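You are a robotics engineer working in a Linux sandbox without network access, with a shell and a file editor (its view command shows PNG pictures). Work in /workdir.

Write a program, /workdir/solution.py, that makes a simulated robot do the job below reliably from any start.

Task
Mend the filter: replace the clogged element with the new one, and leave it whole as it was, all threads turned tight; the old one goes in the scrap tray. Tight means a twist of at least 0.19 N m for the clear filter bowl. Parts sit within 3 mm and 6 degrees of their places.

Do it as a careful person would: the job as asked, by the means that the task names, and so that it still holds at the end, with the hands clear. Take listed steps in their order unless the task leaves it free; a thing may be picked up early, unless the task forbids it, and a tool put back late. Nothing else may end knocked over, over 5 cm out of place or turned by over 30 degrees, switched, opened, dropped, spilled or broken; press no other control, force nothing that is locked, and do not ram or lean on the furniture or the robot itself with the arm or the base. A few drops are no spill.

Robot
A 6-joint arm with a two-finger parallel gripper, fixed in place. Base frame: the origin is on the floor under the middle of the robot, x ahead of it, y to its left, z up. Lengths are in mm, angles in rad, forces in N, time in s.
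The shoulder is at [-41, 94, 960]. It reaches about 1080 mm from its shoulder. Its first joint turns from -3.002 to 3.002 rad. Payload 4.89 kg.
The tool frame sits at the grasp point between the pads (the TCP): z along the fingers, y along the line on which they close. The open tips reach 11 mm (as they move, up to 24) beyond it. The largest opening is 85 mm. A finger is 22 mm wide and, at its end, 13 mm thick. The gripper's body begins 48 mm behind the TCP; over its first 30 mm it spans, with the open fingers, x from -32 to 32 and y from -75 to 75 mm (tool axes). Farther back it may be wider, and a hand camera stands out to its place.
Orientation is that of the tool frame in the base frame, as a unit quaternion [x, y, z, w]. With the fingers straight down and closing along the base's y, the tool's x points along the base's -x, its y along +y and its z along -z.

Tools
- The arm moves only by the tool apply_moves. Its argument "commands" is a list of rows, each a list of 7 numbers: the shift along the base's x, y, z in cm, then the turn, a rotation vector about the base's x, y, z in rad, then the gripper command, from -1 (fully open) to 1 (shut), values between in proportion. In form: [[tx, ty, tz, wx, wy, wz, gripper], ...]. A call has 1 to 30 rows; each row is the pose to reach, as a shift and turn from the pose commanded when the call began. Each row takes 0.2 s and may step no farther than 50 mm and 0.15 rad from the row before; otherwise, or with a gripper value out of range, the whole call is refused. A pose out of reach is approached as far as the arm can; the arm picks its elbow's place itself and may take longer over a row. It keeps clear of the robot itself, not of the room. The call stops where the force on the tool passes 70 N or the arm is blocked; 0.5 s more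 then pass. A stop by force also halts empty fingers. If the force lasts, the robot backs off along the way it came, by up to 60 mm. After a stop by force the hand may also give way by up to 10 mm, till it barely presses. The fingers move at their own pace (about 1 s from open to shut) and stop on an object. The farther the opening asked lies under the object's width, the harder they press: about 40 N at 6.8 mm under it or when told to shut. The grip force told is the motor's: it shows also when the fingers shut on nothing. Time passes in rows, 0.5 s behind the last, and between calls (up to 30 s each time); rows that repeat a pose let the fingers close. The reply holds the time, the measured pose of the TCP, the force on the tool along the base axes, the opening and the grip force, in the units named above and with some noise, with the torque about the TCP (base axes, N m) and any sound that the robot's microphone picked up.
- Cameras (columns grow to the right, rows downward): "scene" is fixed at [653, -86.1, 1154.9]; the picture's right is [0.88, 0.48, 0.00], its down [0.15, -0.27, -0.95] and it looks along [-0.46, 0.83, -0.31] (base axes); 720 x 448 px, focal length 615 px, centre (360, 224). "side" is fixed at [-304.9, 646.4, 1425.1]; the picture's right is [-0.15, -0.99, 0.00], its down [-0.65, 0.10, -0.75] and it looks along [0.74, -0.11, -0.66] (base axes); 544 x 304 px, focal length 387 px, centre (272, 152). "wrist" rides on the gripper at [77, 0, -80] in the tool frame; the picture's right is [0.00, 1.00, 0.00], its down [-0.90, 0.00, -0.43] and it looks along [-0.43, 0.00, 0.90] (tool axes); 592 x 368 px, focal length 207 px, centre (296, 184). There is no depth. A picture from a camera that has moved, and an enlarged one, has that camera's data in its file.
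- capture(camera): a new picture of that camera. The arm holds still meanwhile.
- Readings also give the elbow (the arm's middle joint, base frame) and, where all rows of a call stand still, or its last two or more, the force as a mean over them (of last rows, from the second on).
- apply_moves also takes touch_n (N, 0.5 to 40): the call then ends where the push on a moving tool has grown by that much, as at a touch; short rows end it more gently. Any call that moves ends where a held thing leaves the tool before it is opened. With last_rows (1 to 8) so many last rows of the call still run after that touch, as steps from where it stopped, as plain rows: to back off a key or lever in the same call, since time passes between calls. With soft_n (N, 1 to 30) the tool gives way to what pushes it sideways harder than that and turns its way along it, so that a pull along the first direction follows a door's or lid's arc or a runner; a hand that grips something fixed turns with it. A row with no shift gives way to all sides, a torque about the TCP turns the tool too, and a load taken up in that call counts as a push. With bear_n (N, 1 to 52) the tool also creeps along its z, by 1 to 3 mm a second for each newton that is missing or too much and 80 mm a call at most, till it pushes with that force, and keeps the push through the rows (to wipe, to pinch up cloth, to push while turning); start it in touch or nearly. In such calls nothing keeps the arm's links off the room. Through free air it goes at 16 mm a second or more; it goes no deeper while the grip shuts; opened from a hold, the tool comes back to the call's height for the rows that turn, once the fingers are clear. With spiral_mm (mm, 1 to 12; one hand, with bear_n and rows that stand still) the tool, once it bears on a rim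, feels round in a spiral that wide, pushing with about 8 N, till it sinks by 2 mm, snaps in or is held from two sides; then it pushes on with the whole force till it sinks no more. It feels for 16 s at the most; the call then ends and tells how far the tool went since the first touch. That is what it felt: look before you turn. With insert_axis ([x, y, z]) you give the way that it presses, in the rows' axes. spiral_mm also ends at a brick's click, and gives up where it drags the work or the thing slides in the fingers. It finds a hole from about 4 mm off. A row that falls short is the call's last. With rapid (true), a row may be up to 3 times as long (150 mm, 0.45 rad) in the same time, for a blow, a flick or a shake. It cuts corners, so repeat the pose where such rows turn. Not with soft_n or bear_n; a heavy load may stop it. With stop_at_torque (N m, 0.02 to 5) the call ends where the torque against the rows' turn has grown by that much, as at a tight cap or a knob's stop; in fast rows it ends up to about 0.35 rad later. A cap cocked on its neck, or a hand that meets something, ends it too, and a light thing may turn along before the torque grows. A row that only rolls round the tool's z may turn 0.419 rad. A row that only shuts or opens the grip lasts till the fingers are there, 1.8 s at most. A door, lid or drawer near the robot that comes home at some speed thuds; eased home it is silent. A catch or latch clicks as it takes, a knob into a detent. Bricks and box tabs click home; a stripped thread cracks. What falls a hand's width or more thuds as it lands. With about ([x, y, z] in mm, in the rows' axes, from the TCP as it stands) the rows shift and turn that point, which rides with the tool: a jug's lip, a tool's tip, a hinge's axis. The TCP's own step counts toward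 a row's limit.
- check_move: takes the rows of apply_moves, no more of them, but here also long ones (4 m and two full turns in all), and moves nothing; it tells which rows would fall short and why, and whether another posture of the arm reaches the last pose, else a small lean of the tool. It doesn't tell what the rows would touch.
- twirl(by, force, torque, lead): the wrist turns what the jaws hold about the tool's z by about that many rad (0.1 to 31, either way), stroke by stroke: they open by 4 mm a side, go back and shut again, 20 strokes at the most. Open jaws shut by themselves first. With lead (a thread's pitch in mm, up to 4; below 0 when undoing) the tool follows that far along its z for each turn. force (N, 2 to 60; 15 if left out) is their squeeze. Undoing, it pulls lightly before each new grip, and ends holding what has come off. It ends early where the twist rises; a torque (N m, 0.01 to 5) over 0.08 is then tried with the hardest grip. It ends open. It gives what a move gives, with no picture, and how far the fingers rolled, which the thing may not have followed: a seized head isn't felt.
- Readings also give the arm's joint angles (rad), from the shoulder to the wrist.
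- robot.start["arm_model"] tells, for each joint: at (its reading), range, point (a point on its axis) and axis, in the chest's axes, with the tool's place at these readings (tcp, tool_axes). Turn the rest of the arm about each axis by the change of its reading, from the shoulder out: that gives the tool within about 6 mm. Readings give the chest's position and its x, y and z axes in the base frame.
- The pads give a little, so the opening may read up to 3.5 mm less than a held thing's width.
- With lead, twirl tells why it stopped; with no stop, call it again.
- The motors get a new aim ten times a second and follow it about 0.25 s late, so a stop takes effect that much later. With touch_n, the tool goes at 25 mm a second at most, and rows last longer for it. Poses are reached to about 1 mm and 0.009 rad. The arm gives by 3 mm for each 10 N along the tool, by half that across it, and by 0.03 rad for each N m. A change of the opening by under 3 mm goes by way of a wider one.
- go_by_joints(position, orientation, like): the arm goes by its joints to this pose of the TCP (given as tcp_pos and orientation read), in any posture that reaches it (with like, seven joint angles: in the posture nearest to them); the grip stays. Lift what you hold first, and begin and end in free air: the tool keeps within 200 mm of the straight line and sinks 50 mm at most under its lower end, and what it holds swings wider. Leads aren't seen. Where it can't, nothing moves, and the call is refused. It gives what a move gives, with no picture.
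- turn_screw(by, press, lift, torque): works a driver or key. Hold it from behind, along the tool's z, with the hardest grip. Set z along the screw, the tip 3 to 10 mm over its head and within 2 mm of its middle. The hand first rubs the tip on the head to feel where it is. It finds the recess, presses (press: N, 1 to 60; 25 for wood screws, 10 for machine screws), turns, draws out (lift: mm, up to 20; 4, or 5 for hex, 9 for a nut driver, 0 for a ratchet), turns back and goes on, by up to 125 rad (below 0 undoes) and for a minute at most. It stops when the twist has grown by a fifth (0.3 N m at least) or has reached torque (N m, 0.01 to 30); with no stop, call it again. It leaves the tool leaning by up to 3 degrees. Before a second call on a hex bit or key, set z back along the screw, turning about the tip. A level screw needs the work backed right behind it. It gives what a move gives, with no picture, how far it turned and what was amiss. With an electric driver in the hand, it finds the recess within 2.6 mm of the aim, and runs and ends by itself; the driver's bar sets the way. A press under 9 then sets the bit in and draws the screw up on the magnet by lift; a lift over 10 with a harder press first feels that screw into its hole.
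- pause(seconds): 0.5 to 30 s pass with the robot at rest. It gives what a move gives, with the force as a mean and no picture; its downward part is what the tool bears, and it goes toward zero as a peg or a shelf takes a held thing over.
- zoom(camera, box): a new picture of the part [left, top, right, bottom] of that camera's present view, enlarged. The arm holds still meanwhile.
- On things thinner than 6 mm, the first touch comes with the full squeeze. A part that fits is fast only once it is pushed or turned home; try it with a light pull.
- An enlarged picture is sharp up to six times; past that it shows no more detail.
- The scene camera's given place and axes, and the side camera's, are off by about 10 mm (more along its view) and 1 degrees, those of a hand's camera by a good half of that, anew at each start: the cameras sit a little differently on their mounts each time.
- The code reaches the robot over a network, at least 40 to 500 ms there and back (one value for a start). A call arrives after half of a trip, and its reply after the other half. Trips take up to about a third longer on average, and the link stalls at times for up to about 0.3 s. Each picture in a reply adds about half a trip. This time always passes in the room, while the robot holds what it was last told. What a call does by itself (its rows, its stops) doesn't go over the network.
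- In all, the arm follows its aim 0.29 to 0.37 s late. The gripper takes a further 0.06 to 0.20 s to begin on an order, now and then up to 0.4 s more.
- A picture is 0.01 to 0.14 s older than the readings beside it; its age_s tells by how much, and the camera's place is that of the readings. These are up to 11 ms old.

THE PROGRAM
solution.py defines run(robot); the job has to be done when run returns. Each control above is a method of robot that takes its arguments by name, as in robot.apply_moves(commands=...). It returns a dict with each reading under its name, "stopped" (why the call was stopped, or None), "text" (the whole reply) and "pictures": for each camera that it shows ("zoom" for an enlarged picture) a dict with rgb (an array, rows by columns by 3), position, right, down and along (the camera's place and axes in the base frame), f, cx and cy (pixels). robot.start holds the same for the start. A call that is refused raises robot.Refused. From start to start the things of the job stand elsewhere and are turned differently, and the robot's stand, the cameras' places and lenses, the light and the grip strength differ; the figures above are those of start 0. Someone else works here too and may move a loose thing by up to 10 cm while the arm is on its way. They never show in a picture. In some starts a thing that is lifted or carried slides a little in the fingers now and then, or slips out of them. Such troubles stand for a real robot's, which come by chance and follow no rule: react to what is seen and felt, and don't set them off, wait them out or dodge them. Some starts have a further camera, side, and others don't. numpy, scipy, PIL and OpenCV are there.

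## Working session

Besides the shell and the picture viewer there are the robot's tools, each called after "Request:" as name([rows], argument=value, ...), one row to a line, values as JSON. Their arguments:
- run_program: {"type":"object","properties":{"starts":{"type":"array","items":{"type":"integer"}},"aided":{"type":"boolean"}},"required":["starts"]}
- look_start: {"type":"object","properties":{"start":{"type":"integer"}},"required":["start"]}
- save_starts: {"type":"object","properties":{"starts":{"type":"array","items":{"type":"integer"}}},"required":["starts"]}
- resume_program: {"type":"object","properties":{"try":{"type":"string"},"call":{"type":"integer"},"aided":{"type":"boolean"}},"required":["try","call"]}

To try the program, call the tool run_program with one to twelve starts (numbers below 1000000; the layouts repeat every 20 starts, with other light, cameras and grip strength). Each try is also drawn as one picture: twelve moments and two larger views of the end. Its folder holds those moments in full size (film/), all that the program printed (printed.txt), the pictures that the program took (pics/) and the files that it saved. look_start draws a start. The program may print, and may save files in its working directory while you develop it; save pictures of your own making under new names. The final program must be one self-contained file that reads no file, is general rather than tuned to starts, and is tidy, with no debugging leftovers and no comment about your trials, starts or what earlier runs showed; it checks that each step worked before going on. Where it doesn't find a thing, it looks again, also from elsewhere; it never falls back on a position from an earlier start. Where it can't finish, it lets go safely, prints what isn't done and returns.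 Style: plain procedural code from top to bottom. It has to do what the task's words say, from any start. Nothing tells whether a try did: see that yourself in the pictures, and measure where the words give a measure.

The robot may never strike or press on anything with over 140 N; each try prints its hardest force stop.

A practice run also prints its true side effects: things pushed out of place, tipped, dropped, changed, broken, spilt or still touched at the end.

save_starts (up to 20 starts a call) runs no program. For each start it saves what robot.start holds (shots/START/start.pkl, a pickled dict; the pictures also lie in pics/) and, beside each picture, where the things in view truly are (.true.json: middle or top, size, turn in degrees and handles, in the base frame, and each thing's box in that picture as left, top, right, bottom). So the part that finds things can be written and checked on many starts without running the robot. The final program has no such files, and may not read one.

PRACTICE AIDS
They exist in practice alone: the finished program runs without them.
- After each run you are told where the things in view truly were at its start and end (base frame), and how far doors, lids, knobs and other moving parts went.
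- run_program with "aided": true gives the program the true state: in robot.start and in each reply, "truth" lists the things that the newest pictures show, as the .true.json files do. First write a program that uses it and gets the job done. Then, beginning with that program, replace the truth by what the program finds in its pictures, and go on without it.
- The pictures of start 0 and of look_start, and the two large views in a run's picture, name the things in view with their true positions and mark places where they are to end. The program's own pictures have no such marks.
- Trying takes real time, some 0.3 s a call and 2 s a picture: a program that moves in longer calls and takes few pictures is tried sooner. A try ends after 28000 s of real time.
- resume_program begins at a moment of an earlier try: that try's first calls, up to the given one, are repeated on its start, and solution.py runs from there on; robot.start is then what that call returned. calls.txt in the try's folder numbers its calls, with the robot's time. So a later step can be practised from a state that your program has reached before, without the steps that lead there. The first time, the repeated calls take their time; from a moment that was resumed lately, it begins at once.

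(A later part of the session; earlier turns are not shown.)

View /workdir/runs/024_start123/film.png

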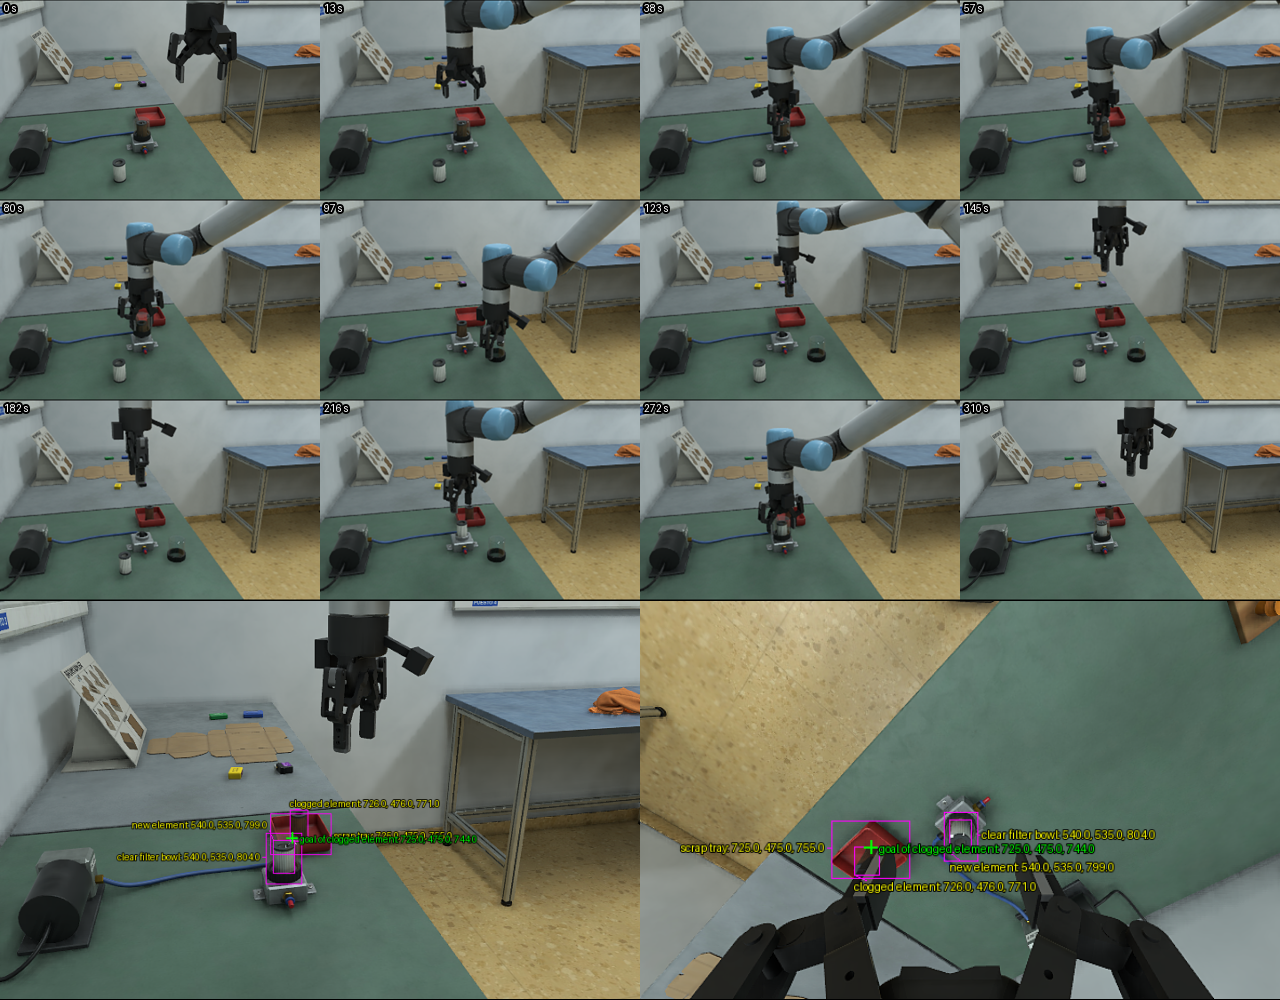

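```bash
cd /workdir; ls runs/024_start123/pics | grep png | tr '\n' ' '; echo; cmp solution.py runs/024_start123/solution.py && echo same
```

```text
000_scene.png 000_side.png 000_wrist.png 002_scene.png 003_side.png 006_wrist.png 007_zoom.png 010_zoom.png 012_zoom.png 015_zoom.png 017_zoom.png 020_zoom.png 026_wrist.png 029_zoom.png 062_zoom.png 065_zoom.png 066_wrist.png 071_zoom.png 077_wrist.png 081_wrist.png 084_zoom.png 089_zoom.png 091_zoom.png 094_zoom.png 098_zoom.png 101_zoom.png 102_wrist.png 109_zoom.png 112_zoom.png 116_wrist.png 119_zoom.png 123_wrist.png 124_zoom.png 125_zoom.png 126_zoom.png 129_wrist.png 130_zoom.png 131_zoom.png 132_zoom.png 136_zoom.png 139_zoom.png 141_zoom.png 147_zoom.png 153_zoom.png 157_wrist.png 158_zoom.png 159_zoom.png 160_zoom.png 161_zoom.png 162_zoom.png 163_zoom.png 166_wrist.png 167_zoom.png 168_zoom.png 169_zoom.png 170_zoom.png 171_zoom.png 172_zoom.png 177_zoom.png 179_zoom.png 182_zoom.png 186_zoom.png 188_zoom.png 193_zoom.png 195_zoom.png 201_zoom.png 204_zoom.png 207_zoom.png 210_wrist.png 211_zoom.png 216_zoom.png 218_zoom.png 220_zoom.png 224_zoom.png 227_zoom.png 261_zoom.png 264_wrist.png 
same
```

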